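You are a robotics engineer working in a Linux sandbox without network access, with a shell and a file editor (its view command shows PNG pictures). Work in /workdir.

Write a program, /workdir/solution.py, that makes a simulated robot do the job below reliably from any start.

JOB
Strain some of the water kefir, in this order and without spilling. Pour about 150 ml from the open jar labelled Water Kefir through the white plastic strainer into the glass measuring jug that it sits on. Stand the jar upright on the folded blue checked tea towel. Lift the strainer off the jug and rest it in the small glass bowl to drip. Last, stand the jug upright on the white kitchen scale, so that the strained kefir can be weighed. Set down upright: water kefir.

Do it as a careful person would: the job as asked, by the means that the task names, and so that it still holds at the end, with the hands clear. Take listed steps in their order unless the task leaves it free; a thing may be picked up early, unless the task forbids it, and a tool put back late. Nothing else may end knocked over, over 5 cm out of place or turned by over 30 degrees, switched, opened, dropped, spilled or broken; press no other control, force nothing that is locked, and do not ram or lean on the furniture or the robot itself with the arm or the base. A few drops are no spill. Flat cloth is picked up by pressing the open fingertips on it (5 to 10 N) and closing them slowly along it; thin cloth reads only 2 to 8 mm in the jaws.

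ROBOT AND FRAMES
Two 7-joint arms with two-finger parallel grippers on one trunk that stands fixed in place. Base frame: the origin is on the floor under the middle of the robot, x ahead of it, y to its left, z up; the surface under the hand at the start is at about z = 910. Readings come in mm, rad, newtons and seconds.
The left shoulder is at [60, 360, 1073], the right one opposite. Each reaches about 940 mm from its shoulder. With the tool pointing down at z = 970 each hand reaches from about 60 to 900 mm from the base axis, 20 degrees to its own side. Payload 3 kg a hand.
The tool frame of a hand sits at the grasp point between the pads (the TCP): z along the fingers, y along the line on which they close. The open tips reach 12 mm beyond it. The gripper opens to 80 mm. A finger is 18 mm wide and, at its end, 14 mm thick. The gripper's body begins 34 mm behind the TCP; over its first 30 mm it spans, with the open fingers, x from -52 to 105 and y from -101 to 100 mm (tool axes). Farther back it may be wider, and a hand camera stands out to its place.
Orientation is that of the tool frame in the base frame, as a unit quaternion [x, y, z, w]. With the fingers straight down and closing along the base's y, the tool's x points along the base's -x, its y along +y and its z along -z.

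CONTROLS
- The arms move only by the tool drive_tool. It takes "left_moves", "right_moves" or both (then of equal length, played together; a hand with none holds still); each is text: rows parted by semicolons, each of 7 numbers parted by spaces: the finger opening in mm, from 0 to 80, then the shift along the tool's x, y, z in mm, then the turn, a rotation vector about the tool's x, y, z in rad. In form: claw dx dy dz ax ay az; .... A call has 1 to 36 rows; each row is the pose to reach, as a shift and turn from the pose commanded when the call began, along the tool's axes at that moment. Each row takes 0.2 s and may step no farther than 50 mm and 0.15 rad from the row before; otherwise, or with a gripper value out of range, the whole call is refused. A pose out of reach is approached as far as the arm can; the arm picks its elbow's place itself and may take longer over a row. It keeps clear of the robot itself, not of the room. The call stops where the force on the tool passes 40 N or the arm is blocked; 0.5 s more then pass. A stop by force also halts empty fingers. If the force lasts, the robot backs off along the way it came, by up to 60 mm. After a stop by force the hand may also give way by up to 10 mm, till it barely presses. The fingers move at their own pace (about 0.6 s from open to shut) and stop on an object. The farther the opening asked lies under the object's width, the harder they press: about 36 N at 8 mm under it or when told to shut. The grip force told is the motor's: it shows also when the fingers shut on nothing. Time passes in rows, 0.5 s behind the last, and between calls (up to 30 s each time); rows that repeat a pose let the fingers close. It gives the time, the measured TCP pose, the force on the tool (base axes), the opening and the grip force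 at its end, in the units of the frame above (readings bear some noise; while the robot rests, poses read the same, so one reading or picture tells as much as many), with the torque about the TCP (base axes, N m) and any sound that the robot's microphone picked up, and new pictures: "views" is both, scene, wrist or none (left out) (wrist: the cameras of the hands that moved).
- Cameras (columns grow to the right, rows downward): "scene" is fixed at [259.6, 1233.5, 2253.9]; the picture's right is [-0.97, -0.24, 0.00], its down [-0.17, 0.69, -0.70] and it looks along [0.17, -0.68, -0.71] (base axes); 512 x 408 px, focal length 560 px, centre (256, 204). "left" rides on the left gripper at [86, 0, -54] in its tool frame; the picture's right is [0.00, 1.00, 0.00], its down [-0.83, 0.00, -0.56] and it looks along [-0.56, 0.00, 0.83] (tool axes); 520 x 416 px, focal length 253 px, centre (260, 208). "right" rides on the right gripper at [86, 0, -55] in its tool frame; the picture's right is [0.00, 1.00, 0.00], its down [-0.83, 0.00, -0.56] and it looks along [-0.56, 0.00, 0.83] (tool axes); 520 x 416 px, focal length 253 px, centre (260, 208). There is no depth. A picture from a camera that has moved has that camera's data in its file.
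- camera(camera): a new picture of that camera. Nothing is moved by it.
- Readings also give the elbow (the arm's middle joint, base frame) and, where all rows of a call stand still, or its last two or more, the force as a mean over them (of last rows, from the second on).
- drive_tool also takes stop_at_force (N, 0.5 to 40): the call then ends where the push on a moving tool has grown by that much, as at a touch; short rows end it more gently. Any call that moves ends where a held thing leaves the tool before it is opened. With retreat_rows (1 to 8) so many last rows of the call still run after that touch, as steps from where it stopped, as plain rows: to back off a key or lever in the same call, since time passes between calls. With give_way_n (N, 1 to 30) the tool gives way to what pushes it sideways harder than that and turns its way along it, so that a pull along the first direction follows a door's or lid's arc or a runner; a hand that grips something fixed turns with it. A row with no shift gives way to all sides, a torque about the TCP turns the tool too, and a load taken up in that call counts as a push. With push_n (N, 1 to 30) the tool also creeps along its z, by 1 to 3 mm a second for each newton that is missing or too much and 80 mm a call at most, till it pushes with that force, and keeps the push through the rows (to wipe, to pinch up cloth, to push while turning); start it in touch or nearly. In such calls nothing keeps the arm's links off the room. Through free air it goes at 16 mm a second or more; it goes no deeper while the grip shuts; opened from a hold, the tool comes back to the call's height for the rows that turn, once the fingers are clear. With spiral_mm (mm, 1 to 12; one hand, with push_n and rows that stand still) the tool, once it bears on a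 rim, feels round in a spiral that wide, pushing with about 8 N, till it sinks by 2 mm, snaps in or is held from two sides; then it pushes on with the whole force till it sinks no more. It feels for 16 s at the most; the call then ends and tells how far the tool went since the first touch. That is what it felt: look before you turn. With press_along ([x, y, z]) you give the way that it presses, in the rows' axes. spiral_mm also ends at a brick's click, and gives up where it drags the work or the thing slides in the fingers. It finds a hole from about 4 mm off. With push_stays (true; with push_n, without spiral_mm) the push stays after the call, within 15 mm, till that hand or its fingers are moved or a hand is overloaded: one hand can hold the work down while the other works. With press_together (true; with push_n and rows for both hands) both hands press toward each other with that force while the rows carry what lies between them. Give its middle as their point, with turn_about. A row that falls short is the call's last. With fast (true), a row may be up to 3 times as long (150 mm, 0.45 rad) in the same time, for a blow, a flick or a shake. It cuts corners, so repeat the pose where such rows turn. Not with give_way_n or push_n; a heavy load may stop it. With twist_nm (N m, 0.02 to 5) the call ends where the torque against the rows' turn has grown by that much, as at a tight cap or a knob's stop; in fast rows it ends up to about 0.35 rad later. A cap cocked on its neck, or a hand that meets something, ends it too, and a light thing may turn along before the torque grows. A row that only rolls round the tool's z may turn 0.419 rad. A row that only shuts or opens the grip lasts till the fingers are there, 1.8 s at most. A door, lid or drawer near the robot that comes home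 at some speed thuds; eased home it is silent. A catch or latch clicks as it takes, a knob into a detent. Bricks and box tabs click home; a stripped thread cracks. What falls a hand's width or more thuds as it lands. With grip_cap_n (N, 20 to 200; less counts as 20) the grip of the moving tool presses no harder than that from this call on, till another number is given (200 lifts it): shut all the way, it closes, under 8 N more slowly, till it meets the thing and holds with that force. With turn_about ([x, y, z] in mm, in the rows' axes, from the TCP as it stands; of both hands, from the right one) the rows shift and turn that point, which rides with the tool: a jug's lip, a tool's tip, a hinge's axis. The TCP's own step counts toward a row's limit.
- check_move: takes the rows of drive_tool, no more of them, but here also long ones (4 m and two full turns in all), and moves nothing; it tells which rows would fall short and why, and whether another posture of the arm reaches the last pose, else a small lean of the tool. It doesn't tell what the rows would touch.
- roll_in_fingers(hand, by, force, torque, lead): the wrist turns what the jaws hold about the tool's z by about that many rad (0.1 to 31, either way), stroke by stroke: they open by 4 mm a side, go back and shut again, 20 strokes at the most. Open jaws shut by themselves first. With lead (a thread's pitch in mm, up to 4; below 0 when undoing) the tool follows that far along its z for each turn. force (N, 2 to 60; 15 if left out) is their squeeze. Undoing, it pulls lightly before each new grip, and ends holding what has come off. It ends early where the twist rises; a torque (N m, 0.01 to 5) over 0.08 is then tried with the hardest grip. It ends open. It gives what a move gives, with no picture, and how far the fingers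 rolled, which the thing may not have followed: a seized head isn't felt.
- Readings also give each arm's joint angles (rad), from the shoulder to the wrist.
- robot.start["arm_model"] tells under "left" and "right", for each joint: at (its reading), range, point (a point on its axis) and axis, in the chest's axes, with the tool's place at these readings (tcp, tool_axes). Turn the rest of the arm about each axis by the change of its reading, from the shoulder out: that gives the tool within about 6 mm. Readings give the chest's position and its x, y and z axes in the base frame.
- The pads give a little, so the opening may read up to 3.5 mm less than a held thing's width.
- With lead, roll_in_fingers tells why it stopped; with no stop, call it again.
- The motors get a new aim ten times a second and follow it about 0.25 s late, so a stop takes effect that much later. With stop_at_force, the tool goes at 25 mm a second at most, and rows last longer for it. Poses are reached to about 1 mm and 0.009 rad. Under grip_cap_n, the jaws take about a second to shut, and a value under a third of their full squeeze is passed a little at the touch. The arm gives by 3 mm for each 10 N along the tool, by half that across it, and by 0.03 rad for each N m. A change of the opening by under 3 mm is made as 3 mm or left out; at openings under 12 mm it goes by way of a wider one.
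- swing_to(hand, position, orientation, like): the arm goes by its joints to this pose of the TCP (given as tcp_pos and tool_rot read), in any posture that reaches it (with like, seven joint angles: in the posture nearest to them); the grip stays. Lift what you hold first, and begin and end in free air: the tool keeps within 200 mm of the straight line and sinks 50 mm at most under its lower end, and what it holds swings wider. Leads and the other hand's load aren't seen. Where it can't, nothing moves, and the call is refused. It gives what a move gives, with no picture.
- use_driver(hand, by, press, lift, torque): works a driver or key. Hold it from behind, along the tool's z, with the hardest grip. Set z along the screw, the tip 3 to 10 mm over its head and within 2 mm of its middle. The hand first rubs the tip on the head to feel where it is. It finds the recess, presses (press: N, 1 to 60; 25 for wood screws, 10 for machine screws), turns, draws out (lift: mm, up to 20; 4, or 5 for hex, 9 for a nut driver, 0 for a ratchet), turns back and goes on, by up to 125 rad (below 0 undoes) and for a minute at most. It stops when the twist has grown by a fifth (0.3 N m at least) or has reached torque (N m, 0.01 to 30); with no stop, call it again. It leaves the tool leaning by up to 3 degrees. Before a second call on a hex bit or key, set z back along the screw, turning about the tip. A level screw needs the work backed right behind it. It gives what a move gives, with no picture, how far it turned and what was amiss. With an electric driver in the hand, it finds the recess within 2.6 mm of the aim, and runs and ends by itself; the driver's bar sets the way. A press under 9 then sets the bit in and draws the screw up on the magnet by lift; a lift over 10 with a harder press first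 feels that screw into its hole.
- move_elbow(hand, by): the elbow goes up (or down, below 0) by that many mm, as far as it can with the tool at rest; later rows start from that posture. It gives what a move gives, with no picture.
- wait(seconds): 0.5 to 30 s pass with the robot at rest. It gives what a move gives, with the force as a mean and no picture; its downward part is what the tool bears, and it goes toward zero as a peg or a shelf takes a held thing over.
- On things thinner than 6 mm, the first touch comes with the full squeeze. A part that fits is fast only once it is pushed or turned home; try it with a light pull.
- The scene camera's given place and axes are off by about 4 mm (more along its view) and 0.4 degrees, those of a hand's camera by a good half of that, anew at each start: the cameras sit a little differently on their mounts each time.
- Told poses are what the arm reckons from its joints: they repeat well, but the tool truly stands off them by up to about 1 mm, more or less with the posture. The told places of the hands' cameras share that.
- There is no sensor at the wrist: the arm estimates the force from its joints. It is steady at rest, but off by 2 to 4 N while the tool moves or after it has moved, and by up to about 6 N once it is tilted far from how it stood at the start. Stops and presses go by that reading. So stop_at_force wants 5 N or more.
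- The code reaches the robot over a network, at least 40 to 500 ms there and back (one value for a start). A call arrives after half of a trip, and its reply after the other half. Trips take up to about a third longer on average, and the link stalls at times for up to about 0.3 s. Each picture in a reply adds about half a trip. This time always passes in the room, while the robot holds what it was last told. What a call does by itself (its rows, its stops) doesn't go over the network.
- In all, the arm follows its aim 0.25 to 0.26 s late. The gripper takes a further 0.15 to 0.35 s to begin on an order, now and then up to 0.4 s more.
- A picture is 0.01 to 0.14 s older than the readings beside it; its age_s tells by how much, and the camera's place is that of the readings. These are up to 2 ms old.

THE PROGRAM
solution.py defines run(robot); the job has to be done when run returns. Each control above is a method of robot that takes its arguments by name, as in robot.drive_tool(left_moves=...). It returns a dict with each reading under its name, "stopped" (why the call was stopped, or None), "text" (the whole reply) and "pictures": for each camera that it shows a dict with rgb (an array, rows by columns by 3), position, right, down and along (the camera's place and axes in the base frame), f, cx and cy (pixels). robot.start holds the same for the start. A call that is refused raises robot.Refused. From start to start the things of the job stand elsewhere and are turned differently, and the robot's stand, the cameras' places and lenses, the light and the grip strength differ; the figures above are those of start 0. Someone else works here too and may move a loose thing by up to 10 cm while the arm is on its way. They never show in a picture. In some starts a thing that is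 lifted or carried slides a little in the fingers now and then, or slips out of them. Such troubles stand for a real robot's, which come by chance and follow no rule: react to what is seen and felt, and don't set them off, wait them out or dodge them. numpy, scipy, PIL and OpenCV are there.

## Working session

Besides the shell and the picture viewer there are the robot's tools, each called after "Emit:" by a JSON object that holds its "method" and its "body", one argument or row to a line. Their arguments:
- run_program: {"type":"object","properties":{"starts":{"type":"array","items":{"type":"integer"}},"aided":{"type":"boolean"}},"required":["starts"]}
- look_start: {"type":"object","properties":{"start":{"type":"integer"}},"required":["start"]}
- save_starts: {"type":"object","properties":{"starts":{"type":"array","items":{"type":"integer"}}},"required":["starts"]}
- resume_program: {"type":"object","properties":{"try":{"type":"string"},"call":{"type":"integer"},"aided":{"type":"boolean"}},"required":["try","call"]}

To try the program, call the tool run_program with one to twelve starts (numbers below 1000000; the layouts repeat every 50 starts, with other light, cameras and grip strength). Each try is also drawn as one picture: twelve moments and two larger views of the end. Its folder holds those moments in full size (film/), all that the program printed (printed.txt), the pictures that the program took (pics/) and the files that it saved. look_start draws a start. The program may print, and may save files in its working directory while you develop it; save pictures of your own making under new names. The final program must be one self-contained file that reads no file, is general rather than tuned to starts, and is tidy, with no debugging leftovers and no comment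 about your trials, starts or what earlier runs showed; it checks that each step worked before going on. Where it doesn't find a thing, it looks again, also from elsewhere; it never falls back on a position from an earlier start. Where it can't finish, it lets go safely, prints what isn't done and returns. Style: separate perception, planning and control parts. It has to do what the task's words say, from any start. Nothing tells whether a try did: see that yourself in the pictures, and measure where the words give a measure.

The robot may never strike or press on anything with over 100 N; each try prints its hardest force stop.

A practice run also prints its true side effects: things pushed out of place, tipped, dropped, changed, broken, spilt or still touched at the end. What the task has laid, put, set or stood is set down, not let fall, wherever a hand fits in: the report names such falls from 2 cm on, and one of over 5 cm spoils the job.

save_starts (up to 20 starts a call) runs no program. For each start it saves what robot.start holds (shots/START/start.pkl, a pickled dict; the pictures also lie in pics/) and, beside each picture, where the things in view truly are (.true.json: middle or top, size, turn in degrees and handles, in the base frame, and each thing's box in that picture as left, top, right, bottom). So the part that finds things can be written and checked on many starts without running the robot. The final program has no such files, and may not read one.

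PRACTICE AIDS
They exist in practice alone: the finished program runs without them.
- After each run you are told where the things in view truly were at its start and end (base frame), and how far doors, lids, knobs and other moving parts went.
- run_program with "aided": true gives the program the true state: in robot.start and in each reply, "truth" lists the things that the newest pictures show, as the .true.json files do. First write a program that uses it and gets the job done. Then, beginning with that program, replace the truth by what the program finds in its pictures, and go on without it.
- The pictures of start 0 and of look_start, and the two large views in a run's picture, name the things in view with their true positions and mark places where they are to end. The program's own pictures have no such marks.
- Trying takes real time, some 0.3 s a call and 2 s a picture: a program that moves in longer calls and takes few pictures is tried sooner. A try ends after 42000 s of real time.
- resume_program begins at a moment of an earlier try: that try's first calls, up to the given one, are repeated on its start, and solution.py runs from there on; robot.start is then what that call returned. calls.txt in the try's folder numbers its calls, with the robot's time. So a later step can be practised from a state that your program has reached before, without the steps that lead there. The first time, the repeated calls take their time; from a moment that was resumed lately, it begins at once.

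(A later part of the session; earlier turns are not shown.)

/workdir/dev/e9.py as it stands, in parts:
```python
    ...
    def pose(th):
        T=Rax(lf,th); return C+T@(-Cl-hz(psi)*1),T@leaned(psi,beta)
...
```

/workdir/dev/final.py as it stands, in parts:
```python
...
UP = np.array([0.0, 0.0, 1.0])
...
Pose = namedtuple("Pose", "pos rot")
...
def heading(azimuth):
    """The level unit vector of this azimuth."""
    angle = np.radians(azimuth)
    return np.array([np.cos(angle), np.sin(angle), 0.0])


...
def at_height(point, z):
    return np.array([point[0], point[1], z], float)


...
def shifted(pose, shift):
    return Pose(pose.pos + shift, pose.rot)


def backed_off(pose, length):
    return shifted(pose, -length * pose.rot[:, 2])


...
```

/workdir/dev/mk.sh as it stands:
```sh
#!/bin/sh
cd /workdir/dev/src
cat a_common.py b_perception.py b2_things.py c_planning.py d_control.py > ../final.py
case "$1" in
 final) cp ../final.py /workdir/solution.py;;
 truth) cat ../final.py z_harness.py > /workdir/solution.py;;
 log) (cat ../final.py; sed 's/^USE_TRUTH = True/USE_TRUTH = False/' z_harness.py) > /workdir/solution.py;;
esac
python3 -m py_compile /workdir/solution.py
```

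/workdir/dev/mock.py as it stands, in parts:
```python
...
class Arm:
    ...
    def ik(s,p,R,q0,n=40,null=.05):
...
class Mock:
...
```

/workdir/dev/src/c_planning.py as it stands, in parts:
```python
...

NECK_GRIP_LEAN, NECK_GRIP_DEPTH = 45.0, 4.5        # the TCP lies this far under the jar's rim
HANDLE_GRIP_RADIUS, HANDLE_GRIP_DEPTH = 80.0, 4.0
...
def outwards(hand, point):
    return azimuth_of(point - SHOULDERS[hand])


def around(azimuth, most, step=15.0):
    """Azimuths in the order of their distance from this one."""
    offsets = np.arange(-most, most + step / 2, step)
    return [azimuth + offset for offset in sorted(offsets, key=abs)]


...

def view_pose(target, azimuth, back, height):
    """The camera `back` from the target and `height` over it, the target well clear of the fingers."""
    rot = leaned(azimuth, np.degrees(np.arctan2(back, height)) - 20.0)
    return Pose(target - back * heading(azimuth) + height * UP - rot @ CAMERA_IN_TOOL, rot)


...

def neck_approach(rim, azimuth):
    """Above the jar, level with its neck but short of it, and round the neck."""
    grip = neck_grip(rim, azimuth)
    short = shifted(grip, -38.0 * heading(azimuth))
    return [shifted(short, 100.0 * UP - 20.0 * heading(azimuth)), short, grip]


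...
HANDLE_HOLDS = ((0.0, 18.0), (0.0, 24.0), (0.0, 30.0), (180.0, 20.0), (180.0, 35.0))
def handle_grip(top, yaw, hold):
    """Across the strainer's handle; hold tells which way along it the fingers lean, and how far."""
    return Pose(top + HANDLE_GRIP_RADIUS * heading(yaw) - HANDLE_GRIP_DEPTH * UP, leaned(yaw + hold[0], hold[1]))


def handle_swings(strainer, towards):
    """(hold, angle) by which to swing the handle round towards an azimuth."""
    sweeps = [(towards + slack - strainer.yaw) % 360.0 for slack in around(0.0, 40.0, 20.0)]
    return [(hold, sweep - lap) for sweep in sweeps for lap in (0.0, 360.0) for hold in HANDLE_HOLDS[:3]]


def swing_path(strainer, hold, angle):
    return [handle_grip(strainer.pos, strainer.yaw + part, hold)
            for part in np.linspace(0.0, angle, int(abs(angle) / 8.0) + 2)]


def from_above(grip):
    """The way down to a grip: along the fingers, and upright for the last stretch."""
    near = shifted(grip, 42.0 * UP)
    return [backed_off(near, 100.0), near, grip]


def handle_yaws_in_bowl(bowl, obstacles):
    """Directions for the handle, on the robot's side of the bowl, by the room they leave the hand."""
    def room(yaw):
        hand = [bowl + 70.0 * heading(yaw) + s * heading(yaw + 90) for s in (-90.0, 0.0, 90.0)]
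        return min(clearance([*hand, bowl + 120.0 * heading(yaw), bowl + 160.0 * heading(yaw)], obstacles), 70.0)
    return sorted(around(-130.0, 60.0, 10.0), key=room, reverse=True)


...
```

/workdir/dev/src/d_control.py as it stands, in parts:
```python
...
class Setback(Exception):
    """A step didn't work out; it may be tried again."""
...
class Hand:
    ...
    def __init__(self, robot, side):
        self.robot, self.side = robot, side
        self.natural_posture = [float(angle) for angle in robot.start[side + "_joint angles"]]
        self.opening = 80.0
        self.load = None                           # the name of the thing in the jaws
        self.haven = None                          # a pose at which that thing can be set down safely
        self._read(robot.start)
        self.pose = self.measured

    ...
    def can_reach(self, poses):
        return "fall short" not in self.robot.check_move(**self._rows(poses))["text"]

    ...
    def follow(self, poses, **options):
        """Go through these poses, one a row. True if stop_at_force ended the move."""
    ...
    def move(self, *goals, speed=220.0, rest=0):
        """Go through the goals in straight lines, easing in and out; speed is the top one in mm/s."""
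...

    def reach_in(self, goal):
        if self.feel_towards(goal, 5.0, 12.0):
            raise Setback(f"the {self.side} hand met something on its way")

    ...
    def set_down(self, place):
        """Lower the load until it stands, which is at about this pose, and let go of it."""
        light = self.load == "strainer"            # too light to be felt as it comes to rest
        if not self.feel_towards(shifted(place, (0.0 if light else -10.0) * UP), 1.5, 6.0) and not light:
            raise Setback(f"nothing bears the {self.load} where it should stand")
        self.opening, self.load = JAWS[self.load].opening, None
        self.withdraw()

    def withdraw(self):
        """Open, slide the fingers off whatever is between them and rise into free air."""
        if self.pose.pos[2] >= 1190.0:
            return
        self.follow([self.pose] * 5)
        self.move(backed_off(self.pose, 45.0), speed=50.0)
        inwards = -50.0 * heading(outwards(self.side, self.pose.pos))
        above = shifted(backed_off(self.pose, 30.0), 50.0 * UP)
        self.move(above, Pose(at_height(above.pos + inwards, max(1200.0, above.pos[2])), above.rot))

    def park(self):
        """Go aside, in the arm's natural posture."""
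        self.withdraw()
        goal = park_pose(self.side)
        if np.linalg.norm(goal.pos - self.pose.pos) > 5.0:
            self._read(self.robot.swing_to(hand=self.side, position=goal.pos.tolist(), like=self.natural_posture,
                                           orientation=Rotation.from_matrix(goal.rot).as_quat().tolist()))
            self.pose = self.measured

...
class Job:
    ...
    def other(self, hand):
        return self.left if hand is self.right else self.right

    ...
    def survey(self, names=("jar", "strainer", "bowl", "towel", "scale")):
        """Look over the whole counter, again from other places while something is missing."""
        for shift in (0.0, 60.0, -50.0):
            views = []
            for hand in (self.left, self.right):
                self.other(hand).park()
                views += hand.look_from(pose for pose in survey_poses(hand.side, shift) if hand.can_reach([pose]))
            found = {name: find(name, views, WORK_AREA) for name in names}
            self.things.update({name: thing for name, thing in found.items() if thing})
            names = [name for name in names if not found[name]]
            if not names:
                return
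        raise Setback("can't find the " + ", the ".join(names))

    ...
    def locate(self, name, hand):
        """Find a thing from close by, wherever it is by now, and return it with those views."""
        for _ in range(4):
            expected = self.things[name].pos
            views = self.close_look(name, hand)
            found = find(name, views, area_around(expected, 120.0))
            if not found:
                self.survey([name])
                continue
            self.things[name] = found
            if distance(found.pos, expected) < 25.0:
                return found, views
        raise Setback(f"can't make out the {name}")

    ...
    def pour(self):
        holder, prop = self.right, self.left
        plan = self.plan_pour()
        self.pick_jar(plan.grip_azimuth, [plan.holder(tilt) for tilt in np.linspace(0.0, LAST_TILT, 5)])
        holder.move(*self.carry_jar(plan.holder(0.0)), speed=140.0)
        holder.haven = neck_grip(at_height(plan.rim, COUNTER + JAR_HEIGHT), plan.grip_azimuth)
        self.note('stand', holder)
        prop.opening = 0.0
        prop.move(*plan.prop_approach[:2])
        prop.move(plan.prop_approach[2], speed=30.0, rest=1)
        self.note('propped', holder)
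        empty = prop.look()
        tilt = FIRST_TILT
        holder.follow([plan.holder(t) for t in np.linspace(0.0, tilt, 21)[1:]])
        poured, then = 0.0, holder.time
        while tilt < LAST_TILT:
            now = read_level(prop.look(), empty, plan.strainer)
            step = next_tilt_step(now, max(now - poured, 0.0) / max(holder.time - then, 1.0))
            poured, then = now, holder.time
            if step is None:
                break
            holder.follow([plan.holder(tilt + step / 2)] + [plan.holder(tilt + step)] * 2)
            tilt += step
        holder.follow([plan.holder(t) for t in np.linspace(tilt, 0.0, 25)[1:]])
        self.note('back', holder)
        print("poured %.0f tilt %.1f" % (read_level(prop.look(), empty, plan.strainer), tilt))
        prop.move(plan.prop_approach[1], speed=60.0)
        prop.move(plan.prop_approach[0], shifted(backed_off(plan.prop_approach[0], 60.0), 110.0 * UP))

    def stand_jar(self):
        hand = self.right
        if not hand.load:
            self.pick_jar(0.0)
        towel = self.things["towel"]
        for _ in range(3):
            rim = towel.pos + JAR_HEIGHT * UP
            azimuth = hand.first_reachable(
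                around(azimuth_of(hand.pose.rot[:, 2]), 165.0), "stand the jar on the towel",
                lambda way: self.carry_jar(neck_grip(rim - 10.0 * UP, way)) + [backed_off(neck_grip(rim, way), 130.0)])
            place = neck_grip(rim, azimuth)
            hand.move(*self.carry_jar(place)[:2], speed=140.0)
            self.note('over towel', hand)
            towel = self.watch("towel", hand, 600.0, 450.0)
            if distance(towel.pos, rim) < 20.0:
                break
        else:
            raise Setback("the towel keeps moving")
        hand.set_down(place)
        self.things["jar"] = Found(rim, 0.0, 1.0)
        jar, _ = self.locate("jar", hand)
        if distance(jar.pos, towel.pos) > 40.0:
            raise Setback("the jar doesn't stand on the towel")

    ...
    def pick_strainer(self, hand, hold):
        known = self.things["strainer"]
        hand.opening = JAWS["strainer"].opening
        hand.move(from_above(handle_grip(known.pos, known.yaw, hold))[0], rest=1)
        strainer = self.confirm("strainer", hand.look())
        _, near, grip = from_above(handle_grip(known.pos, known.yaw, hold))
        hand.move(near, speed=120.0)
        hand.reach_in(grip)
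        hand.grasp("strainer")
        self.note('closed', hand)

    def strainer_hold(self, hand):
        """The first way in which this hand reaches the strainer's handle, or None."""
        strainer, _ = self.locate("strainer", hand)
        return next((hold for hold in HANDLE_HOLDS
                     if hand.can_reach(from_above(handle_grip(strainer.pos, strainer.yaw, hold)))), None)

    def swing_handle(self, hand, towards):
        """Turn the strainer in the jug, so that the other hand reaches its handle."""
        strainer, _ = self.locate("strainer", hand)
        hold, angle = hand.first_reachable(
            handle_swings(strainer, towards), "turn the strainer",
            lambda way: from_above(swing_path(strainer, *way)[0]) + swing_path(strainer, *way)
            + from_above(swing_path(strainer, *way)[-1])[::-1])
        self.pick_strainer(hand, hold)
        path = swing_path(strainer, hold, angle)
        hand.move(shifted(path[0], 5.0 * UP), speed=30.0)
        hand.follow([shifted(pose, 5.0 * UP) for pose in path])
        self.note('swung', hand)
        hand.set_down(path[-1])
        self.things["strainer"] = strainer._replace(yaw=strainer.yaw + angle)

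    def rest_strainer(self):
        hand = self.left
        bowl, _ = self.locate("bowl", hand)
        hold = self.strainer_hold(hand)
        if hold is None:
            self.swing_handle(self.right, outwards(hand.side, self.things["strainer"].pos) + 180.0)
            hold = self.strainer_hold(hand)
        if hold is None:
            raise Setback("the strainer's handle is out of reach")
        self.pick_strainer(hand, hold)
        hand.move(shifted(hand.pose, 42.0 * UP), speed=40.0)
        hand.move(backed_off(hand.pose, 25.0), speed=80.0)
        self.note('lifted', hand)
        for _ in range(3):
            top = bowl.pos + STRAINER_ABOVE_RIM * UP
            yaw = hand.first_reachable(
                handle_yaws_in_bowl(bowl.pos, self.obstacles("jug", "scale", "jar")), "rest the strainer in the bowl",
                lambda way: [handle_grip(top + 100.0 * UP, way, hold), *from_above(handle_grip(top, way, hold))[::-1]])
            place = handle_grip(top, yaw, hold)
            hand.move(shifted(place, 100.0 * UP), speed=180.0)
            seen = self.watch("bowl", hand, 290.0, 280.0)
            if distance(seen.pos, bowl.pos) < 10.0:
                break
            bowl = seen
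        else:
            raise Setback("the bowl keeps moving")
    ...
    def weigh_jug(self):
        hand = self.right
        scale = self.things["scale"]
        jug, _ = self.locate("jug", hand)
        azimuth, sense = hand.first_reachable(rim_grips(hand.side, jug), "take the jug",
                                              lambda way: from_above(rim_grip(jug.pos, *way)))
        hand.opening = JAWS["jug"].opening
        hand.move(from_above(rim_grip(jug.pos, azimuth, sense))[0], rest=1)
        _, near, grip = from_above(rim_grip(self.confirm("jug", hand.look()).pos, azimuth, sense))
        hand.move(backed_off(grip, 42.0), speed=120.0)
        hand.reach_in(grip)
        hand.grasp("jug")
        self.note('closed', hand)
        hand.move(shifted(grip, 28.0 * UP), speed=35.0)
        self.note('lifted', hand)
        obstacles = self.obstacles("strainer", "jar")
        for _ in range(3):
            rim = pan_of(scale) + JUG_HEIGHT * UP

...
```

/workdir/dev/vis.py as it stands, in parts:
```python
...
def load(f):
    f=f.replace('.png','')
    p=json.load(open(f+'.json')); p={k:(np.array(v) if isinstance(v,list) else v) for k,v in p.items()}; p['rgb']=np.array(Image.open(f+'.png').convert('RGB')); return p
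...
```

```bash
cd /workdir/dev; cat src/z_harness.py mock_stubs.py lib.py; cat mock.py
```

```text
# ---------------------------------------------------------------- practice harness
import pickle, traceback
USE_TRUTH = True
LOG=[]; KNOWN={}; FRESH={}
NAMES={'jar':'water kefir jar','bowl':'small glass bowl','jug':'glass measuring jug','strainer':'white plastic strainer','towel':'folded tea towel','scale':'kitchen scale'}
class Spy:
    def __init__(s,r): s.r=r; s.start=r.start; s.Refused=r.Refused; s.upd(r.start); s.t=0
    def upd(s,rep):
        for t in rep.get('truth') or []: KNOWN[t['name']]=t
        s.t=rep.get('t',getattr(s,'t',0))
        if rep.get('stopped'): LOG.append(dict(call='stop',t=s.t,text=rep['stopped']))
        return rep
    def __getattr__(s,n):
        f=getattr(s.r,n)
        return lambda **k: s.upd(f(**k))
_vi=View.__init__
def _init(self,p):
    _vi(self,p); self.key=int(np.asarray(p['rgb'],np.int64).sum())
View.__init__=_init
def true_of(name):
    t=KNOWN.get(NAMES[name])
    if not t: return None
    c=np.array(t['centre'],float); y=t.get('yaw',0)
    if name=='strainer': c-=50*heading(y)
    if name=='jug': c-=17*heading(y)
    if name=='scale': y+=90
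    return c,y
_find=find
def find(name,views,area,heights=None):
    r=_find(name,views,area,heights); tr=true_of(name)
    LOG.append(dict(call=name,keys=[v.key for v in views],area=area,heights=heights,res=r and tuple(r),truth=tr,t=SPY.t,by=traceback.extract_stack()[-2].name,raw=KNOWN.get(NAMES[name])))
    if USE_TRUTH and tr:
        z=tr[0][2]+{'jar':84,'bowl':30,'jug':48,'strainer':17,'towel':9,'scale':9}[name]
        return Found(at_height(tr[0],min(SEARCHES[name].heights,key=lambda h:abs(h-z))),tr[1],1.0)
    return r
_rl=read_level
def read_level(v,e,c):
    r=_rl(v,e,c); LOG.append(dict(call='level',keys=[v.key,e.key],centre=c,res=r,t=SPY.t,jar=KNOWN.get(NAMES['jar']),hand=tuple(JOB.right.pose))); return r
_fn=find_neck
def find_neck(v,e,*a,**k):
    r=_fn(v,e,*a,**k); LOG.append(dict(call='neck',keys=[v.key],expected=e,res=tuple(r),truth=true_of('jar'),t=SPY.t,hand=tuple(JOB.right.measured))); return r
def note(self,what,hand):
    v=hand.look(); w=hand.width; name='jar' if w>60 else 'strainer' if 12<w<30 else 'jug'
    if what=='above jug': name='jug'
    t=KNOWN.get(NAMES[name]); rel=t and np.round(hand.measured.rot.T@(np.array(t['centre'])-hand.measured.pos),1)
    LOG.append(dict(call='note',what=what,name=name,keys=[v.key],rel=rel,truth=t,w=w,hand=tuple(hand.measured),t=SPY.t))
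Job.note=note
_ji=Job.__init__
def _jinit(self,r):
    global JOB
    _ji(self,r); JOB=self
Job.__init__=_jinit
_run=run
def run(robot):
    global SPY
    SPY=Spy(robot)
    try: _run(SPY)
    except Exception as e: print('EXC',SPY.t,repr(e),[f.name for f in traceback.extract_tb(e.__traceback__)][2:])
    finally: pickle.dump(LOG,open('log.pkl','wb'))
F=G['Found']
class V:
    def __init__(s,p): s.position=p[0]+p[1]@[86,0,-54]
G['View']=V
def mk(n):
    def f(views,area,z):
        p,y=m.T[n]; inside=area[0]<p[0]<area[1] and area[2]<p[1]<area[3]
        return F(p.copy(),y,1.0-abs(z-p[2])/100 if inside else 0.)
    return f
for n in list(G['SEARCHES']): G['SEARCHES'][n]=G['SEARCHES'][n]._replace(finder=mk(n))
G['find_jug_handle']=lambda *a,**k:m.T['jug'][1]
G['read_level']=lambda *a,**k:m.ml
import json,pickle,glob,os,numpy as np,cv2
from vis import *
def truth_shot(s):
    th={}
    for c in ['scene','left','right']:
        for t in json.load(open(f'/workdir/shots/{s}/pics/000_{c}.true.json'))['things']: th.setdefault(t['name'],t)
    return th
def shot(s):
    return pickle.load(open(f'/workdir/shots/{s}/start.pkl','rb'))
def tile(ims,cols):
    h=max(i.shape[0] for i in ims);w=max(i.shape[1] for i in ims)
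    M=np.zeros((h*((len(ims)+cols-1)//cols),w*cols,3),np.uint8)
    for k,i in enumerate(ims):
        if i.ndim==2: i=np.dstack([i]*3)
        M[h*(k//cols):h*(k//cols)+i.shape[0],w*(k%cols):w*(k%cols)+i.shape[1]]=i
    return M
def show(ims,cols,out='/tmp/m.png'):
    Image.fromarray(tile(ims,cols)).save(out)
def hz(d): return np.array([np.cos(np.radians(d)),np.sin(np.radians(d)),0])
def spic(st,h): return {k:(np.array(v) if isinstance(v,list) else v) for k,v in st['pictures'][h].items()}
import sys,pickle,traceback,numpy as np
from lib import truth_shot,shot,hz
from scipy.spatial.transform import Rotation as Rot
def rodr(a,t):
    K=np.array([[0,-a[2],a[1]],[a[2],0,-a[0]],[-a[1],a[0],0]]); return np.eye(3)+np.sin(t)*K+(1-np.cos(t))*K@K
def logR(R):
    v=np.array([R[2,1]-R[1,2],R[0,2]-R[2,0],R[1,0]-R[0,1]])/2; s=np.linalg.norm(v); c=(np.trace(R)-1)/2
    if s<1e-6: return v if c>0 else Rot.from_matrix(R).as_rotvec()
    return v/s*np.arctan2(s,c)
class Arm:
    def __init__(s,start,hand):
        m=start['arm_model'][hand]; s.at=np.array(m['at']); s.rng=np.array(m['range']); s.pt=np.array(m['point']); s.ax=np.array([np.array(a)/np.linalg.norm(a) for a in m['axis']])
        s.tcp=np.array(m['tcp']); s.R0=Rot.from_matrix(np.array(m['tool_axes']).T).as_matrix()
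        s.cp=np.array(start['chest position']); s.cR=Rot.from_matrix(np.array(start['chest axes']).T).as_matrix()
    def fk(s,q):
        R=s.cR.copy(); t=s.cp.copy(); P=[];A=[]
        for i in range(7):
            P.append(R@s.pt[i]+t);A.append(R@s.ax[i]); Ri=rodr(s.ax[i],q[i]-s.at[i])
            t=t+R@(s.pt[i]-Ri@s.pt[i]); R=R@Ri
        return R@s.tcp+t,R@s.R0,np.array(P),np.array(A)
    def ik(s,p,R,q0,n=40,null=.05):
        q=np.array(q0,float); lo,hi=s.rng[:,0]+.04,s.rng[:,1]-.04; lo[3]=.42; mid=(lo+hi)/2
        for it in range(n):
            p1,R1,P,A=s.fk(q); e=np.r_[(p-p1)/300,logR(R@R1.T)]
            if np.linalg.norm(e)<2e-3 and it: return q,True
            J=np.vstack([np.cross(A,p1-P).T/300,A.T]); free=np.ones(7)
            for _ in range(3):
                Jf=J*free; Ji=Jf.T@np.linalg.inv(Jf@Jf.T+3e-4*np.eye(6)); dq=Ji@e
                if it<2:
                    x=(q-mid)/((hi-lo)/2); dq+=(np.eye(7)-Ji@Jf)@(free*(-null*3*x**7-null*np.array([0,0,.3*q[2],0,0,0,0])))
                bad=((q>=hi-1e-6)&(dq>0))|((q<=lo+1e-6)&(dq<0))
                if not bad.any(): break
                free=free*~bad
            q=np.clip(q+dq*min(1,0.25/max(1e-9,np.abs(dq).max())),lo,hi)
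        return q,False
def spheres(arm,q,w):
    p,R,P,A=arm.fk(q); S=[]
    def cap(a,b,r,n,tag):
        for x in np.linspace(a,b,n): S.append((*x,r,tag))
    j7=p-R[:,2]*210
    cap(P[1]-[0,0,200],P[1],80,3,0);cap(P[1],P[3],70,5,0);cap(P[3],P[5],62,7,1);cap(P[5],j7,58,2,2);cap(j7-R[:,2]*40,p-R[:,2]*130,50,3,2)
    for z in(-56,-85):
        cap(p+R@[0,-80,z],p+R@[0,80,z],23,7,3)
    S.append((*(p+R@[86,0,-54]),20,4));S.append((*(p+R@[-38,0,-52]),18,3))
    for sg in(-1,1): cap(p+R@[0,sg*(w/2+7),4],p+R@[0,sg*(w/2+14),-30],9,3,5)
    return np.array(S)
TAGS=['upper','fore','wrist','body','cam','finger']
class Refused(Exception): pass
class Mock:
    Refused=Refused
    def __init__(s,n,jit=None):
        s.start=shot(n); th=truth_shot(n); s.arm={h:Arm(s.start,h) for h in('left','right')}
        s.q={h:np.array(s.start[h+'_joint angles']) for h in s.arm}; s.cmd={h:s.arm[h].fk(s.q[h])[:2] for h in s.arm}; s.w={h:80. for h in s.arm}
        j=np.array(th['glass measuring jug']['centre'])*[1,1,0]; c=lambda n,z:np.r_[th[n]['centre'][:2],z]
        S=j-17*hz(60)+[2.3,-2.2,0]
        s.T={'jar':[c('water kefir jar',1078),0],'jug':[j-17*hz(60)+[0,0,1006],60],'strainer':[S+[0,0,1013],-40],'bowl':[c('small glass bowl',969),0],'towel':[c('folded tea towel',927),0],'scale':[j+[-338,246,928],90]}
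        s.fixed={'sugarjar':(j+[182,346,1082],47),'sugarbowl':(j+[192,476,1004],40),'kettle':(j+[62,675,1135],85),'kettlehandle':(j+[62,590,1110],40),'timer':(j+[-148,626,945],31),'bottles':(j+[190,-500,1170],60),'funnel':(j+[40,-560,1010],55)}
        s.wall=j[0]+235; s.held={}; s.t=0; s.worst={}; s.calls=0; s.ml=0; s.minq={}
        if jit is not None:
            for k in jit: 
                s.T[k][0]=s.T[k][0]+jit[k]
    def reply(s,**k):
        r=dict(t=s.t,stopped=None,text='',pictures={'left':None,'right':None}); s.calls+=1
        for h in s.arm:
            p,R=s.arm[h].fk(s.q[h])[:2]; r[h+'_tcp_pos']=p; r[h+'_tool_rot']=Rot.from_matrix(R).as_quat(); r[h+'_width']=s.w[h]; r[h+'_joint angles']=s.q[h]; r[h+'_force']=[0,0,0]
        r.update(k); return r
    def parse(s,k):
        h='left' if 'left_moves' in k else 'right'; rows=[[float(v) for v in r.split()] for r in k[h+'_moves'].split(';')]; p0,R0=s.cmd[h]
        if len(rows)>36: raise Refused('rows')
        return h,[(r[0],p0+R0@r[1:4],R0@Rot.from_rotvec(r[4:]).as_matrix()) for r in rows]
    def check_move(s,**k):
        h,rows=s.parse(k); q=s.q[h]; p0,R0=s.cmd[h]
        for w,p,R in rows:
            rv=logR(R0.T@R); n=int(max(np.linalg.norm(p-p0)/50,np.linalg.norm(rv)/.15))+1
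            for i in range(1,n+1):
                q,ok=s.arm[h].ik(p0+(p-p0)*i/n,R0@Rot.from_rotvec(rv*i/n).as_matrix(),q)
                if not ok: return dict(text='would fall short',stopped=None)
            p0,R0=p,R
        return dict(text='every row is in reach',stopped=None)
    def note(s,key,d):
        if d<s.worst.get(key,(1e9,))[0]:
            fr=[f.name for f in traceback.extract_stack() if 'final' in f.filename and f.name not in('follow','move','run','attempt','<lambda>')]
            s.worst[key]=(d,'>'.join(fr))
    def collide(s,h):
        A=spheres(s.arm[h],s.q[h],s.w[h]); o='left' if h=='right' else 'right'; B=spheres(s.arm[o],s.q[o],s.w[o])
        D=np.linalg.norm(A[:,None,:3]-B[None,:,:3],axis=2)-A[:,None,3]-B[None,:,3]; s.note('arm-arm',D.min()-25)
        A=A[3:]; T=s.T; cyl={k:(v[0],v[1],910) for k,v in s.fixed.items()}
        for n,r,ht in(('jar',47,168),('jug',61,96),('bowl',55,59),('towel',100,17),('scale',105,18)): cyl[n]=(T[n][0],r,T[n][0][2]-ht)
        cyl['jughandle']=(T['jug'][0]+88*hz(T['jug'][1]),22,T['jug'][0][2]-80)
        for r in(0,): cyl['strainer']=(T['strainer'][0],52,T['strainer'][0][2]-35)
        for r in(80,110,150): cyl['strainerh%d'%r]=(T['strainer'][0]+r*hz(T['strainer'][1]),17,T['strainer'][0][2]-8)
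        cyl['counter']=(np.array([1200,0,910]),1000,0)
        held=s.held.get(h)
        for n,(c,r,b) in cyl.items():
            dh=np.hypot(A[:,0]-c[0],A[:,1]-c[1])-r; dz=np.maximum(A[:,2]-c[2],b-A[:,2]); d=np.where((dh>0)&(dz>0),np.hypot(dh,dz),np.maximum(dh,dz))-A[:,3]
            if n=='jar' and any(v[0]=='jar' for v in s.held.values()): continue
            if n.startswith(('jar','jug','strainer')): d=np.where(A[:,4]==5,99,d)
            i=d.argmin(); s.note(h[0]+TAGS[int(A[i,4])]+'-'+n.rstrip('0123456789'),d[i])
            if held:
                hn=held[0]
                for m,(c2,r2,b2) in cyl.items():
                    if m.startswith(hn) and not n.startswith((hn,'counter')) and (hn,n) not in(('jar','towel'),('jug','scale'),('strainer','bowl'),('strainer','jug'),('strainer','jughandle')) and not(hn=='jar' and abs(s.tilt)>3):
                        dh=np.hypot(*(c-c2)[:2])-r-r2; dz=max(b2-c[2],b-c2[2]); s.note('held '+hn+'-'+n.rstrip('0123456789'),np.hypot(dh,dz) if dh>0 and dz>0 else max(dh,dz))
        s.note(h[0]+'-wall',(s.wall-A[:,0]-A[:,3]).min())
        if held:
            c=T[held[0]][0]; s.note('held-otherarm',(np.linalg.norm(B[:,:3]-c,axis=1)-B[:,3]).min()-70+(99 if held[0]=='jar' and s.w[o]<1 else 0))
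    tilt=0
    def drive_tool(s,stop_at_force=None,views=None,**k):
        h,rows=s.parse(k); p0,R0=s.cmd[h]; stopped=None
        for w,p,R in rows:
            if np.linalg.norm(p-p0)>50.01 or np.linalg.norm(logR(R0.T@R))>.1501: raise Refused('step')
            p0,R0=p,R
        for i,(w,p,R) in enumerate(rows):
            s.q[h],ok=s.arm[h].ik(p,R,s.q[h]); s.cmd[h]=(p,R); s.t+=.2
            if not ok: s.note('REACH',-np.linalg.norm(s.arm[h].fk(s.q[h])[0]-p))
            if w<1 and h not in s.held:
                s.w[h]=0
                for n,wd,c,tol in(('jar',78,s.T['jar'][0],9),('strainer',20,s.T['strainer'][0]+80*hz(s.T['strainer'][1]),15),('jug',5.5,s.T['jug'][0],66)):
                    if np.linalg.norm(c-p)<tol and not any(v[0]==n for v in s.held.values()): s.held[h]=(n,R.T@(s.T[n][0]-p),R.T@hz(s.T[n][1]),R.T@[0,0,1]); s.w[h]=wd; break
            elif w>=1: s.held.pop(h,None); s.w[h]=w
            if h in s.held:
                n,a,b,up=s.held[h]; v=R@b; s.T[n]=[p+R@a,np.degrees(np.arctan2(v[1],v[0]))]; s.tilt=np.degrees(np.arccos(min(1,(R@up)[2])))
                if n=='jar': s.ml=max(s.ml,(s.tilt-69)*16)
                base=s.T[n][0][2]-{'jar':168,'jug':96,'strainer':35}[n]; sup=max([910]+[s.T[m][0][2] for m in('towel','scale') if np.linalg.norm((s.T[m][0]-s.T[n][0])[:2])<90])
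                if stop_at_force and base<sup-1: stopped='touch'; break
            if i%2==0 or i==len(rows)-1: s.collide(h)
        s.t+=.7; return s.reply(stopped=stopped)
    def swing_to(s,hand,position,orientation,like=None):
        R=Rot.from_quat(orientation).as_matrix(); q,ok=s.arm[hand].ik(np.array(position),R,like,200)
        if not ok: raise Refused('swing')
        q0=s.q[hand]
        for a in np.linspace(0,1,10): s.q[hand]=q0+a*(q-q0); s.collide(hand)
        s.cmd[hand]=(np.array(position),R); s.t+=3; return s.reply()
    def camera(s,camera): s.t+=.2; s.calls+=1; return dict(pictures={camera:s.cmd[camera]})
    def wait(s,seconds): s.t+=seconds; return s.reply()
def play(n,jit=None,verbose=False):
    G={}; exec(compile(open('/workdir/dev/final.py').read(),'final.py','exec'),G); m=Mock(n,jit); out=[]
    G['print']=lambda *a:out.append(' '.join(str(np.round(x,1)) if isinstance(x,float) else str(x) for x in a))
    exec(open('/workdir/dev/mock_stubs.py').read(),{'G':G,'m':m,'np':np})
    try: G['run'](m)
    except Exception as e: out.append('EXC %r %s'%(e,[(f.name,f.lineno) for f in traceback.extract_tb(e.__traceback__)][2:]))
    bad={k:(int(v[0]),v[1]) for k,v in m.worst.items() if v[0]<(LIM if not k.endswith(('-jar','-jug','-strainer','-strainerh')) or 'held' in k else 0)}
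    bad={k:v for k,v in bad.items() if not(k=='arm-arm' and v[0]>-4) and not (k.endswith(('cam-strainer','cam-bowl')) and 'strainer' in v[1])}
    T=m.T; ok=[np.linalg.norm((T['jar'][0]-T['towel'][0])[:2])<20,np.linalg.norm((T['strainer'][0]-T['bowl'][0])[:2])<8,np.linalg.norm((T['jug'][0]-T['scale'][0])[:2])<30]
    return '%d %ds %dc ml%d %s %s %s'%(n,m.t,m.calls,m.ml,''.join('YN'[not o] for o in ok),[o for o in out if verbose or not o.startswith(('touch','poured','Done'))],bad)
LIM=12
if __name__=='__main__':
    from multiprocessing import Pool
    ns=[int(a) for a in sys.argv[1:]] or range(30)
    with Pool(2) as P:
        for r in P.imap(play,ns): print(r,flush=True)
```

View /workdir/start0/pics/000_scene.png

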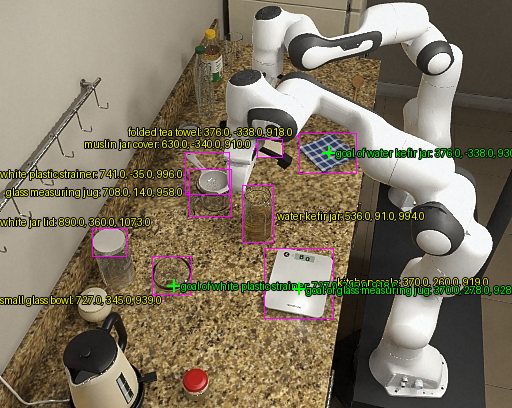

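```bash
cd /workdir; ls; ls -d runs/* tries/* 2>/dev/null | head -40; cat dev/vis.py; cat dev/mont.py; python3 -c "
import json
for t in json.load(open('shots/0/pics/000_scene.true.json'))['things']: print(t)"
```

```text
__pycache__
dev
pics
runs
shots
solution.py
start0
runs/003_start0
runs/004_start0
runs/005_start0
runs/006_start0
runs/007_start15
runs/008_start15
runs/009_start16
runs/009_start4
runs/009_start5
runs/009_start6
runs/009_start8
runs/009_start9
runs/010_start0
runs/011_start0
runs/011_start100
runs/011_start150
runs/011_start50
runs/012_start16
runs/013_start0
runs/013_start100
runs/013_start200
runs/013_start50
runs/014_start0
runs/014_start1
runs/014_start28
import numpy as np, json, cv2
from PIL import Image
def load(f):
    f=f.replace('.png','')
    p=json.load(open(f+'.json')); p={k:(np.array(v) if isinstance(v,list) else v) for k,v in p.items()}; p['rgb']=np.array(Image.open(f+'.png').convert('RGB')); return p
def proj(p,X):
    d=np.asarray(X,float)-p['position']; z=d@p['along']
    return np.stack([p['cx']+p['f']*(d@p['right'])/z,p['cy']+p['f']*(d@p['down'])/z],-1)
def ortho(p,o,u,v,ur,vr,res):
    U,V=np.meshgrid(np.arange(*ur,res),np.arange(vr[1],vr[0],-res))
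    X=np.array(o,float)+U[...,None]*np.array(u,float)+V[...,None]*np.array(v,float)
    q=(proj(p,X)-0.5).astype(np.float32)
    return cv2.remap(p['rgb'],q[...,0],q[...,1],cv2.INTER_CUBIC)
def grid(im,ur,vr,res,st=10):
    im=im.copy(); ov=im.copy()
    for u in range(int(np.ceil(ur[0]/st)*st),int(ur[1]),st):
        x=int((u-ur[0])/res); cv2.line(ov,(x,0),(x,im.shape[0]),(0,255,255),1)
        if u%(2*st)==0: cv2.putText(im,str(u),(x-8,10),0,.35,(255,0,255)); cv2.putText(ov,str(u),(x-8,10),0,.35,(255,0,255))
    for v in range(int(np.ceil(vr[0]/st)*st),int(vr[1]),st):
        y=int((vr[1]-v)/res); cv2.line(ov,(0,y),(im.shape[1],y),(0,255,255),1)
        cv2.putText(im,str(v),(0,y),0,.35,(255,0,255)); cv2.putText(ov,str(v),(0,y),0,.35,(255,0,255))
    return cv2.addWeighted(im,.8,ov,.2,0)
def side(p,c,ur,vr,res):
    d=np.array([c[0],c[1],0])-p['position']*[1,1,0]; d/=np.linalg.norm(d); u=np.cross(d,[0,0,1])
    return grid(ortho(p,[c[0],c[1],910],u,[0,0,1],ur,vr,res),ur,vr,res)
import sys
from PIL import Image, ImageDraw
def mont(files,out,cols=3,scale=1.0):
    ims=[Image.open(f).convert('RGB') for f in files]
    w=int(max(i.width for i in ims)*scale);h=int(max(i.height for i in ims)*scale)
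    M=Image.new('RGB',(w*cols,h*((len(ims)+cols-1)//cols)))
    for k,(i,f) in enumerate(zip(ims,files)):
        i=i.resize((int(i.width*scale),int(i.height*scale)),Image.LANCZOS); ImageDraw.Draw(i).text((3,3),f.split('/')[-1],fill=(255,0,255)); M.paste(i,(w*(k%cols),h*(k//cols)))
    M.save(out)
if __name__=='__main__':
    mont(sys.argv[4:],sys.argv[1],int(sys.argv[2]),float(sys.argv[3]))
{'name': 'water kefir jar', 'centre': [536.0, 91.0, 994.0], 'size': [94.0, 94.0, 168.0], 'yaw': 87.0, 'tilt': 0, 'foot_top_z': [910.0, 1078.0], 'box': [242, 185, 273, 242]}
{'name': 'glass measuring jug', 'centre': [708.0, 14.0, 958.0], 'size': [181.0, 124.0, 96.0], 'yaw': 60.0, 'tilt': 0, 'foot_top_z': [910.0, 1006.0], 'handles': [[751.0, 87.0, 964.0]], 'box': [189, 169, 231, 216]}
{'name': 'folded tea towel', 'centre': [376.0, -338.0, 918.0], 'size': [158.0, 164.0, 17.0], 'yaw': 136.0, 'tilt': 0, 'foot_top_z': [909.0, 927.0], 'box': [299, 133, 356, 173]}
{'name': 'white plastic strainer', 'centre': [741.0, -35.0, 996.0], 'size': [229.0, 100.0, 36.0], 'yaw': -40.0, 'tilt': 0, 'foot_top_z': [978.0, 1013.0], 'handles': [[788.0, -75.0, 1010.0]], 'box': [185, 152, 229, 194]}
{'name': 'small glass bowl', 'centre': [727.0, 345.0, 939.0], 'size': [112.0, 109.0, 59.0], 'yaw': 108.0, 'tilt': 0, 'foot_top_z': [910.0, 969.0], 'box': [152, 256, 191, 294]}
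{'name': 'kitchen scale pan', 'top': [370.0, 278.0, 928.0], 'size': [146.0, 140.0], 'yaw': 0.0}
{'name': 'cotton string', 'centre': [692.0, -175.0, 911.0], 'corners': [[755.0, -165.0, 911.0], [694.0, -111.0, 911.0], [630.0, -161.0, 911.0], [650.0, -219.0, 911.0]], 'top_z': 911.0}
{'name': 'kitchen scale tare button', 'centre': [425.0, 174.0, 929.0], 'handles': [[425.0, 174.0, 931.0]], 'moves': 'slides', 'axis': [0.0, 0.0, -1.0], 'now': -0.0, 'shut_open': [0.0, 2.0]}
{'name': 'kitchen scale', 'centre': [370.0, 260.0, 919.0], 'size': [170.0, 220.0, 18.0], 'yaw': 0.0, 'tilt': 0, 'foot_top_z': [910.0, 928.0], 'box': [264, 248, 333, 318]}
{'name': 'muslin jar cover', 'centre': [630.0, -340.0, 910.0], 'corners': [[725.0, -402.0, 910.0], [692.0, -245.0, 910.0], [535.0, -278.0, 910.0], [568.0, -435.0, 910.0]], 'top_z': 910.0, 'own_corners': [[535.0, -278.0, 910.0], [568.0, -435.0, 910.0], [725.0, -402.0, 910.0], [692.0, -245.0, 910.0]], 'lies_open': 1.0, 'box': [257, 139, 282, 157]}
{'name': 'white jar lid', 'centre': [890.0, 360.0, 1073.0], 'size': [86.0, 86.0, 17.0], 'yaw': -82.0, 'tilt': 0, 'foot_top_z': [1064.0, 1081.0], 'box': [92, 228, 126, 256]}
```

```bash
cd /workdir/dev; python3 - <<'EOF'
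import re
p='src/d_control.py'; s=open(p).read()
s=s.replace('''        self.haven = None                          # a pose at which that thing can be set down safely
''','''        self.haven = None                          # a pose at which that thing can be set down safely
        self.engaged = False                       # the fingers may be round something
''')
s=s.replace('''    def reach_in(self, goal):
        if self''','''    def reach_in(self, goal):
        self.engaged = True
        if self''')
old=s[s.index('    def withdraw(self):'):s.index('    def park(self):')]
new='''    def withdraw(self):
        """Open, slide the fingers off whatever is between them and rise into free air."""
        if self.engaged:
            self.engaged = False
            self.follow([self.pose] * 5)
            self.move(backed_off(self.pose, 45.0), speed=50.0)
        if self.pose.pos[2] < FREE_HEIGHT - 10.0:
            ways = list(ways_up(self.side, self.pose))
            self.move(*next((way for way in ways if self.can_reach(way)), ways[-1]))

'''
s=s.replace(old,new)
s=s.replace('''        prop.move(plan.prop_approach[0], shifted(backed_off(plan.prop_approach[0], 60.0), 110.0 * UP))
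''','''        prop.move(plan.prop_approach[0])
        prop.withdraw()
''')
s=s.replace('''        hand.set_down(place)
        self.things["jug"] = Found''','''        self.other(hand).park()
        hand.set_down(place)
        self.things["jug"] = Found''')
open(p,'w').write(s)
p='src/c_planning.py'; s=open(p).read()
s=s.replace('''def view_pose(''','''def ways_up(hand, pose):
    """Paths from low down to the free height, the farther drawn in the less the arm has to stretch."""
    inwards = -heading(outwards(hand, pose.pos))
    for length in (0.0, 50.0, 100.0, 160.0):
        above = shifted(pose, min(60.0, FREE_HEIGHT - pose.pos[2]) * UP + 0.2 * length * inwards)
        yield [above, Pose(at_height(pose.pos + length * inwards, FREE_HEIGHT), pose.rot)]


def view_pose(''')
s=s.replace('''NECK_GRIP_LEAN, NECK''','''FREE_HEIGHT = 1200.0                               # from here on, a hand passes over everything

NECK_GRIP_LEAN, NECK''',1)
open(p,'w').write(s)
EOF
./mk.sh truth; export OMP_NUM_THREADS=1; python3 mock.py
```

```text
0 241s 133c ml149 YYY [] {}
1 252s 144c ml149 YNN ['Setback: the right hand finds no way to turn the strainer', 'Setback: the right hand finds no way to turn the strainer', 'Setback: the right hand finds no way to turn the strainer', 'Setback: the right hand finds no way to turn the strainer', 'Not done: rest the strainer in the bowl; stand the jug on the scale'] {}
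2 249s 144c ml149 YNN ['Setback: the right hand finds no way to turn the strainer', 'Setback: the right hand finds no way to turn the strainer', 'Setback: the right hand finds no way to turn the strainer', 'Setback: the right hand finds no way to turn the strainer', 'Not done: rest the strainer in the bowl; stand the jug on the scale'] {}
3 239s 133c ml149 YYY [] {}
4 240s 133c ml149 YYY [] {}
5 243s 133c ml149 YYY [] {}
6 238s 133c ml149 YYY [] {}
7 244s 133c ml149 YYY [] {}
8 239s 133c ml149 YYY [] {}
9 247s 133c ml149 YYY [] {}
10 253s 135c ml149 YYY [] {'held jug-strainerh': (11, 'weigh_jug')}
11 246s 134c ml149 YYY [] {'lcam-jug': (-2, 'rest_strainer>pick_strainer>grasp')}
12 238s 133c ml149 YYY [] {'lcam-jug': (-13, 'rest_strainer>pick_strainer>grasp')}
13 242s 133c ml149 YYY [] {'lcam-jug': (-2, 'rest_strainer>pick_strainer>grasp')}
14 245s 133c ml149 YYY [] {'lcam-jug': (-13, 'rest_strainer>pick_strainer>grasp')}
15 244s 133c ml149 YYY [] {}
16 240s 133c ml149 YYY [] {}
17 243s 133c ml149 YYY [] {'lcam-jug': (-2, 'rest_strainer>pick_strainer>grasp')}
18 245s 133c ml149 YYY [] {'lcam-jug': (-13, 'rest_strainer>pick_strainer>grasp')}
19 246s 133c ml149 YYY [] {}
20 244s 133c ml149 YYY [] {}
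21 244s 133c ml149 YYY [] {}
22 240s 133c ml149 YYY [] {}
23 243s 133c ml149 YYY [] {'lcam-jug': (-13, 'rest_strainer>pick_strainer>grasp')}
24 243s 133c ml149 YYY [] {'arm-arm': (-5, 'weigh_jug>set_down>withdraw')}
25 241s 133c ml149 YYY [] {}
26 247s 133c ml149 YYY [] {}
27 244s 134c ml149 YYY [] {'lcam-jug': (-2, 'rest_strainer>pick_strainer>grasp')}
28 237s 133c ml149 YYY [] {'arm-arm': (-5, 'weigh_jug>set_down>withdraw')}
29 244s 133c ml149 YYY [] {}
```

```bash
cd /workdir/dev; cat > t2.py <<'EOF'
import sys
from mock import *
G={}; exec(open('final.py').read(),G)
for n in map(int,sys.argv[1:]):
    m=Mock(n); S=m.T['strainer'][0]; print(n,S,m.T['bowl'][0])
    for h in('left','right'):
      for hold in [(0,0),(0,10),(0,18),(0,30),(0,40),(180,20),(180,35),(180,50)]:
        out=''
        for yaw in range(-220,141,10):
            p=G['handle_grip'](S,yaw,hold); ok=False
            for q0 in (m.q[h],m.q[h]+[0,0,0,0,0,0,-1.5],m.q[h]+[0,0,0,0,0,0,1.5],m.q[h]+[0,0,0,0,0,0,-3]):
                q,ok=m.arm[h].ik(p.pos,p.rot,q0,120)
                if ok: break
            out+=('#' if ok else '.') if yaw!=-40 else ('X' if ok else 'o')
        print(h[0],'%-10s'%str(hold),out)
EOF
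python3 t2.py 1 2 12 0
```

```text
1 [ 801.8        -102.92243186 1013.        ] [778. 347. 969.]
l (0, 0)     ..................o..................
l (0, 10)    ..................o..................
l (0, 18)    ..................o..................
l (0, 30)    ..................o..................
l (0, 40)    ..................o..................
l (180, 20)  #######...........o.............#####
l (180, 35)  ########..........o............######
l (180, 50)  ########..........o............######
r (0, 0)     ################..o..............####
r (0, 10)    #################.o.............#####
r (0, 18)    ##################X#.........########
r (0, 30)    .............#####X#################.
r (0, 40)    ..............####X################..
r (180, 20)  ###############...o...............###
r (180, 35)  ###############...o...............###
r (180, 50)  ###############...o...............###
2 [ 801.8        -102.92243186 1013.        ] [724. 284. 969.]
l (0, 0)     ..................o..................
l (0, 10)    ..................o..................
l (0, 18)    ..................o..................
l (0, 30)    ..................o..................
l (0, 40)    ..................o..................
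l (180, 20)  #######...........o.............#####
l (180, 35)  ########..........o............######
l (180, 50)  ########..........o............######
r (0, 0)     ################..o..............####
r (0, 10)    #################.o.............#####
r (0, 18)    ##################X#.........########
r (0, 30)    .............#####X#################.
r (0, 40)    ..............####X################..
r (180, 20)  ###############...o...............###
r (180, 35)  ###############...o...............###
r (180, 50)  ###############...o...............###
12 [ 751.8         -52.92243186 1013.        ] [596. 253. 969.]
l (0, 0)     #########.........o...........#######
l (0, 10)    #########.........o...........#######
l (0, 18)    ..................o..................
l (0, 30)    ............######X########..........
l (0, 40)    ...........#######X#########.........
l (180, 20)  ##########........o..........########
l (180, 35)  ##########........o..........########
l (180, 50)  ##########........o..........########
r (0, 0)     ##################o............######
r (0, 10)    ##################X###......#########
r (0, 18)    ##################X##################
r (0, 30)    #####...##########X##################
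r (0, 40)    ##..........######X##################
r (180, 20)  #################.o..............####
r (180, 35)  ################..o..............####
r (180, 50)  ################..o...............###
0 [ 701.8          -2.92243186 1013.        ] [727. 345. 969.]
l (0, 0)     ###############...o.....#############
l (0, 10)    ##################X##################
l (0, 18)    ##################X##################
l (0, 30)    ##################X##################
l (0, 40)    .....#############X###############...
l (180, 20)  ############......o........##########
l (180, 35)  ############......o.........#########
l (180, 50)  ###########.......o.........#########
r (0, 0)     ##################X##.........#######
r (0, 10)    ##################X##################
r (0, 18)    ##################X##################
r (0, 30)    ##################X##################
r (0, 40)    ####.......#######X##################
r (180, 20)  ##################o..............####
r (180, 35)  #################.o..............####
r (180, 50)  #################.o...............###
```

```bash
cd /workdir/dev; python3 - <<'EOF'
p='src/c_planning.py'; s=open(p).read()
old=s[s.index('def from_above(grip):'):s.index('def handle_yaws_in_bowl')]
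s=s.replace(old,'')
s=s.replace('''def view_pose(''','''def approach(grip):
    """The way to a grip, along the fingers: where it is looked at, where the hand slows, and the grip."""
    return [backed_off(grip, 140.0), backed_off(grip, 42.0), grip]


def view_pose(''')
old=s[s.index('def handle_swings'):s.index('def swing_path')]
s=s.replace(old,'''def handle_swings(strainer, towards):
    """(hold, angle) by which to swing the handle round to an azimuth, or else part of the way."""
    sweep = (towards - strainer.yaw + 180.0) % 360.0 - 180.0
    angles = [sweep + slack for slack in around(0.0, 40.0, 20.0)] + [sweep / 2, sweep / 4]
    return [(hold, angle) for angle in angles for hold in HANDLE_HOLDS[:3]]


''')
open(p,'w').write(s)
p='src/d_control.py'; s=open(p).read()
s=s.replace('''            lambda way: from_above(swing_path(strainer, *way)[0]) + swing_path(strainer, *way)
            + from_above(swing_path(strainer, *way)[-1])[::-1])''','''            lambda way: approach(swing_path(strainer, *way)[0]) + swing_path(strainer, *way)
            + approach(swing_path(strainer, *way)[-1])[::-1])''')
s=s.replace('''        hold = self.strainer_hold(hand)
        if hold is None:
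            self.swing_handle(self.right, outwards(hand.side, self.things["strainer"].pos) + 180.0)
            hold = self.strainer_hold(hand)
        if hold is None:
            raise Setback("the strainer's handle is out of reach")
''','''        for _ in range(4):
            hold = self.strainer_hold(hand)
            if hold:
                break
            self.swing_handle(self.right, outwards(hand.side, self.things["strainer"].pos) + 180.0)
        else:
            raise Setback("the strainer's handle is out of reach")
''')
s=s.replace('''        return next((hold for hold in HANDLE_HOLDS
                     if hand.can_reach(from_above(handle_grip(strainer.pos, strainer.yaw, hold)))), None)''','''        for hold in HANDLE_HOLDS:
            grip = handle_grip(strainer.pos, strainer.yaw, hold)
            if hand.can_reach([*approach(grip), shifted(grip, 42.0 * UP)]):
                return hold
        return None''')
s=s.replace("*from_above(handle_grip(top, way, hold))[::-1]]","*approach(handle_grip(top, way, hold))[::-1]]")
s=s.replace("from_above(","approach(")
s=s.replace('''        hand.move(backed_off(grip, 42.0), speed=120.0)
''','''        hand.move(near, speed=120.0)
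''')
open(p,'w').write(s)
EOF
./mk.sh truth; export OMP_NUM_THREADS=1; python3 mock.py | grep -v 'YYY \[\] {}'
```

```text
1 252s 144c ml149 YNN ['Setback: the right hand finds no way to turn the strainer', 'Setback: the right hand finds no way to turn the strainer', 'Setback: the right hand finds no way to turn the strainer', 'Setback: the right hand finds no way to turn the strainer', 'Not done: rest the strainer in the bowl; stand the jug on the scale'] {}
2 249s 144c ml149 YNN ['Setback: the right hand finds no way to turn the strainer', 'Setback: the right hand finds no way to turn the strainer', 'Setback: the right hand finds no way to turn the strainer', 'Setback: the right hand finds no way to turn the strainer', 'Not done: rest the strainer in the bowl; stand the jug on the scale'] {}
11 246s 134c ml149 YYY [] {'lcam-jug': (-2, 'rest_strainer>pick_strainer>reach_in>feel_towards')}
12 238s 133c ml149 YYY [] {'lcam-jug': (-13, 'rest_strainer>pick_strainer>reach_in>feel_towards')}
13 242s 133c ml149 YYY [] {'lcam-jug': (-2, 'rest_strainer>pick_strainer>reach_in>feel_towards')}
14 245s 133c ml149 YYY [] {'lcam-jug': (-13, 'rest_strainer>pick_strainer>reach_in>feel_towards')}
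17 243s 133c ml149 YYY [] {'lcam-jug': (-2, 'rest_strainer>pick_strainer>reach_in>feel_towards')}
18 245s 133c ml149 YYY [] {'lcam-jug': (-13, 'rest_strainer>pick_strainer>reach_in>feel_towards')}
23 243s 133c ml149 YYY [] {'lcam-jug': (-13, 'rest_strainer>pick_strainer>reach_in>feel_towards')}
24 243s 133c ml149 YYY [] {'arm-arm': (-5, 'weigh_jug>set_down>withdraw')}
27 244s 134c ml149 YYY [] {'lcam-jug': (-2, 'rest_strainer>pick_strainer>reach_in>feel_towards')}
28 237s 133c ml149 YYY [] {'arm-arm': (-5, 'weigh_jug>set_down>withdraw')}
```

```bash
cd /workdir/dev; cat > t3.py <<'EOF'
import sys
from mock import *
G={}; exec(open('final.py').read(),G)
m=Mock(1); S=m.T['strainer'][0]; h='right'
for lean in (14,18,21,24,27,30):
  for yaw in (-40,-60,-80,-100,-120,-160,-200):
    g=G['handle_grip'](S,yaw,(0,lean)); out=''
    for b in (0,42,90,140):
        p=G['backed_off'](g,b)
        q,ok=m.arm[h].ik(p.pos,p.rot,m.q[h],200); out+='#' if ok else '.'
    print(lean,yaw,out,np.round(q,2),end=' | ' )
  print()
EOF
python3 t3.py | sed 's/\[[^]]*\]//g'
```

```text
14 -40 ....  | 14 -60 #...  | 14 -80 ##..  | 14 -100 ##..  | 14 -120 #...  | 14 -160 ....  | 14 -200 ##..  | 
18 -40 ##..  | 18 -60 ##..  | 18 -80 ##..  | 18 -100 #...  | 18 -120 #...  | 18 -160 ....  | 18 -200 #...  | 
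21 -40 ####  | 21 -60 ##..  | 21 -80 ##..  | 21 -100 #...  | 21 -120 ....  | 21 -160 ....  | 21 -200 #...  | 
24 -40 ####  | 24 -60 ###.  | 24 -80 #...  | 24 -100 #...  | 24 -120 ....  | 24 -160 ....  | 24 -200 ....  | 
27 -40 ####  | 27 -60 ###.  | 27 -80 #...  | 27 -100 #...  | 27 -120 ....  | 27 -160 ....  | 27 -200 ....  | 
30 -40 ####  | 30 -60 ###.  | 30 -80 #...  | 30 -100 ....  | 30 -120 ....  | 30 -160 ....  | 30 -200 ....  | 
```

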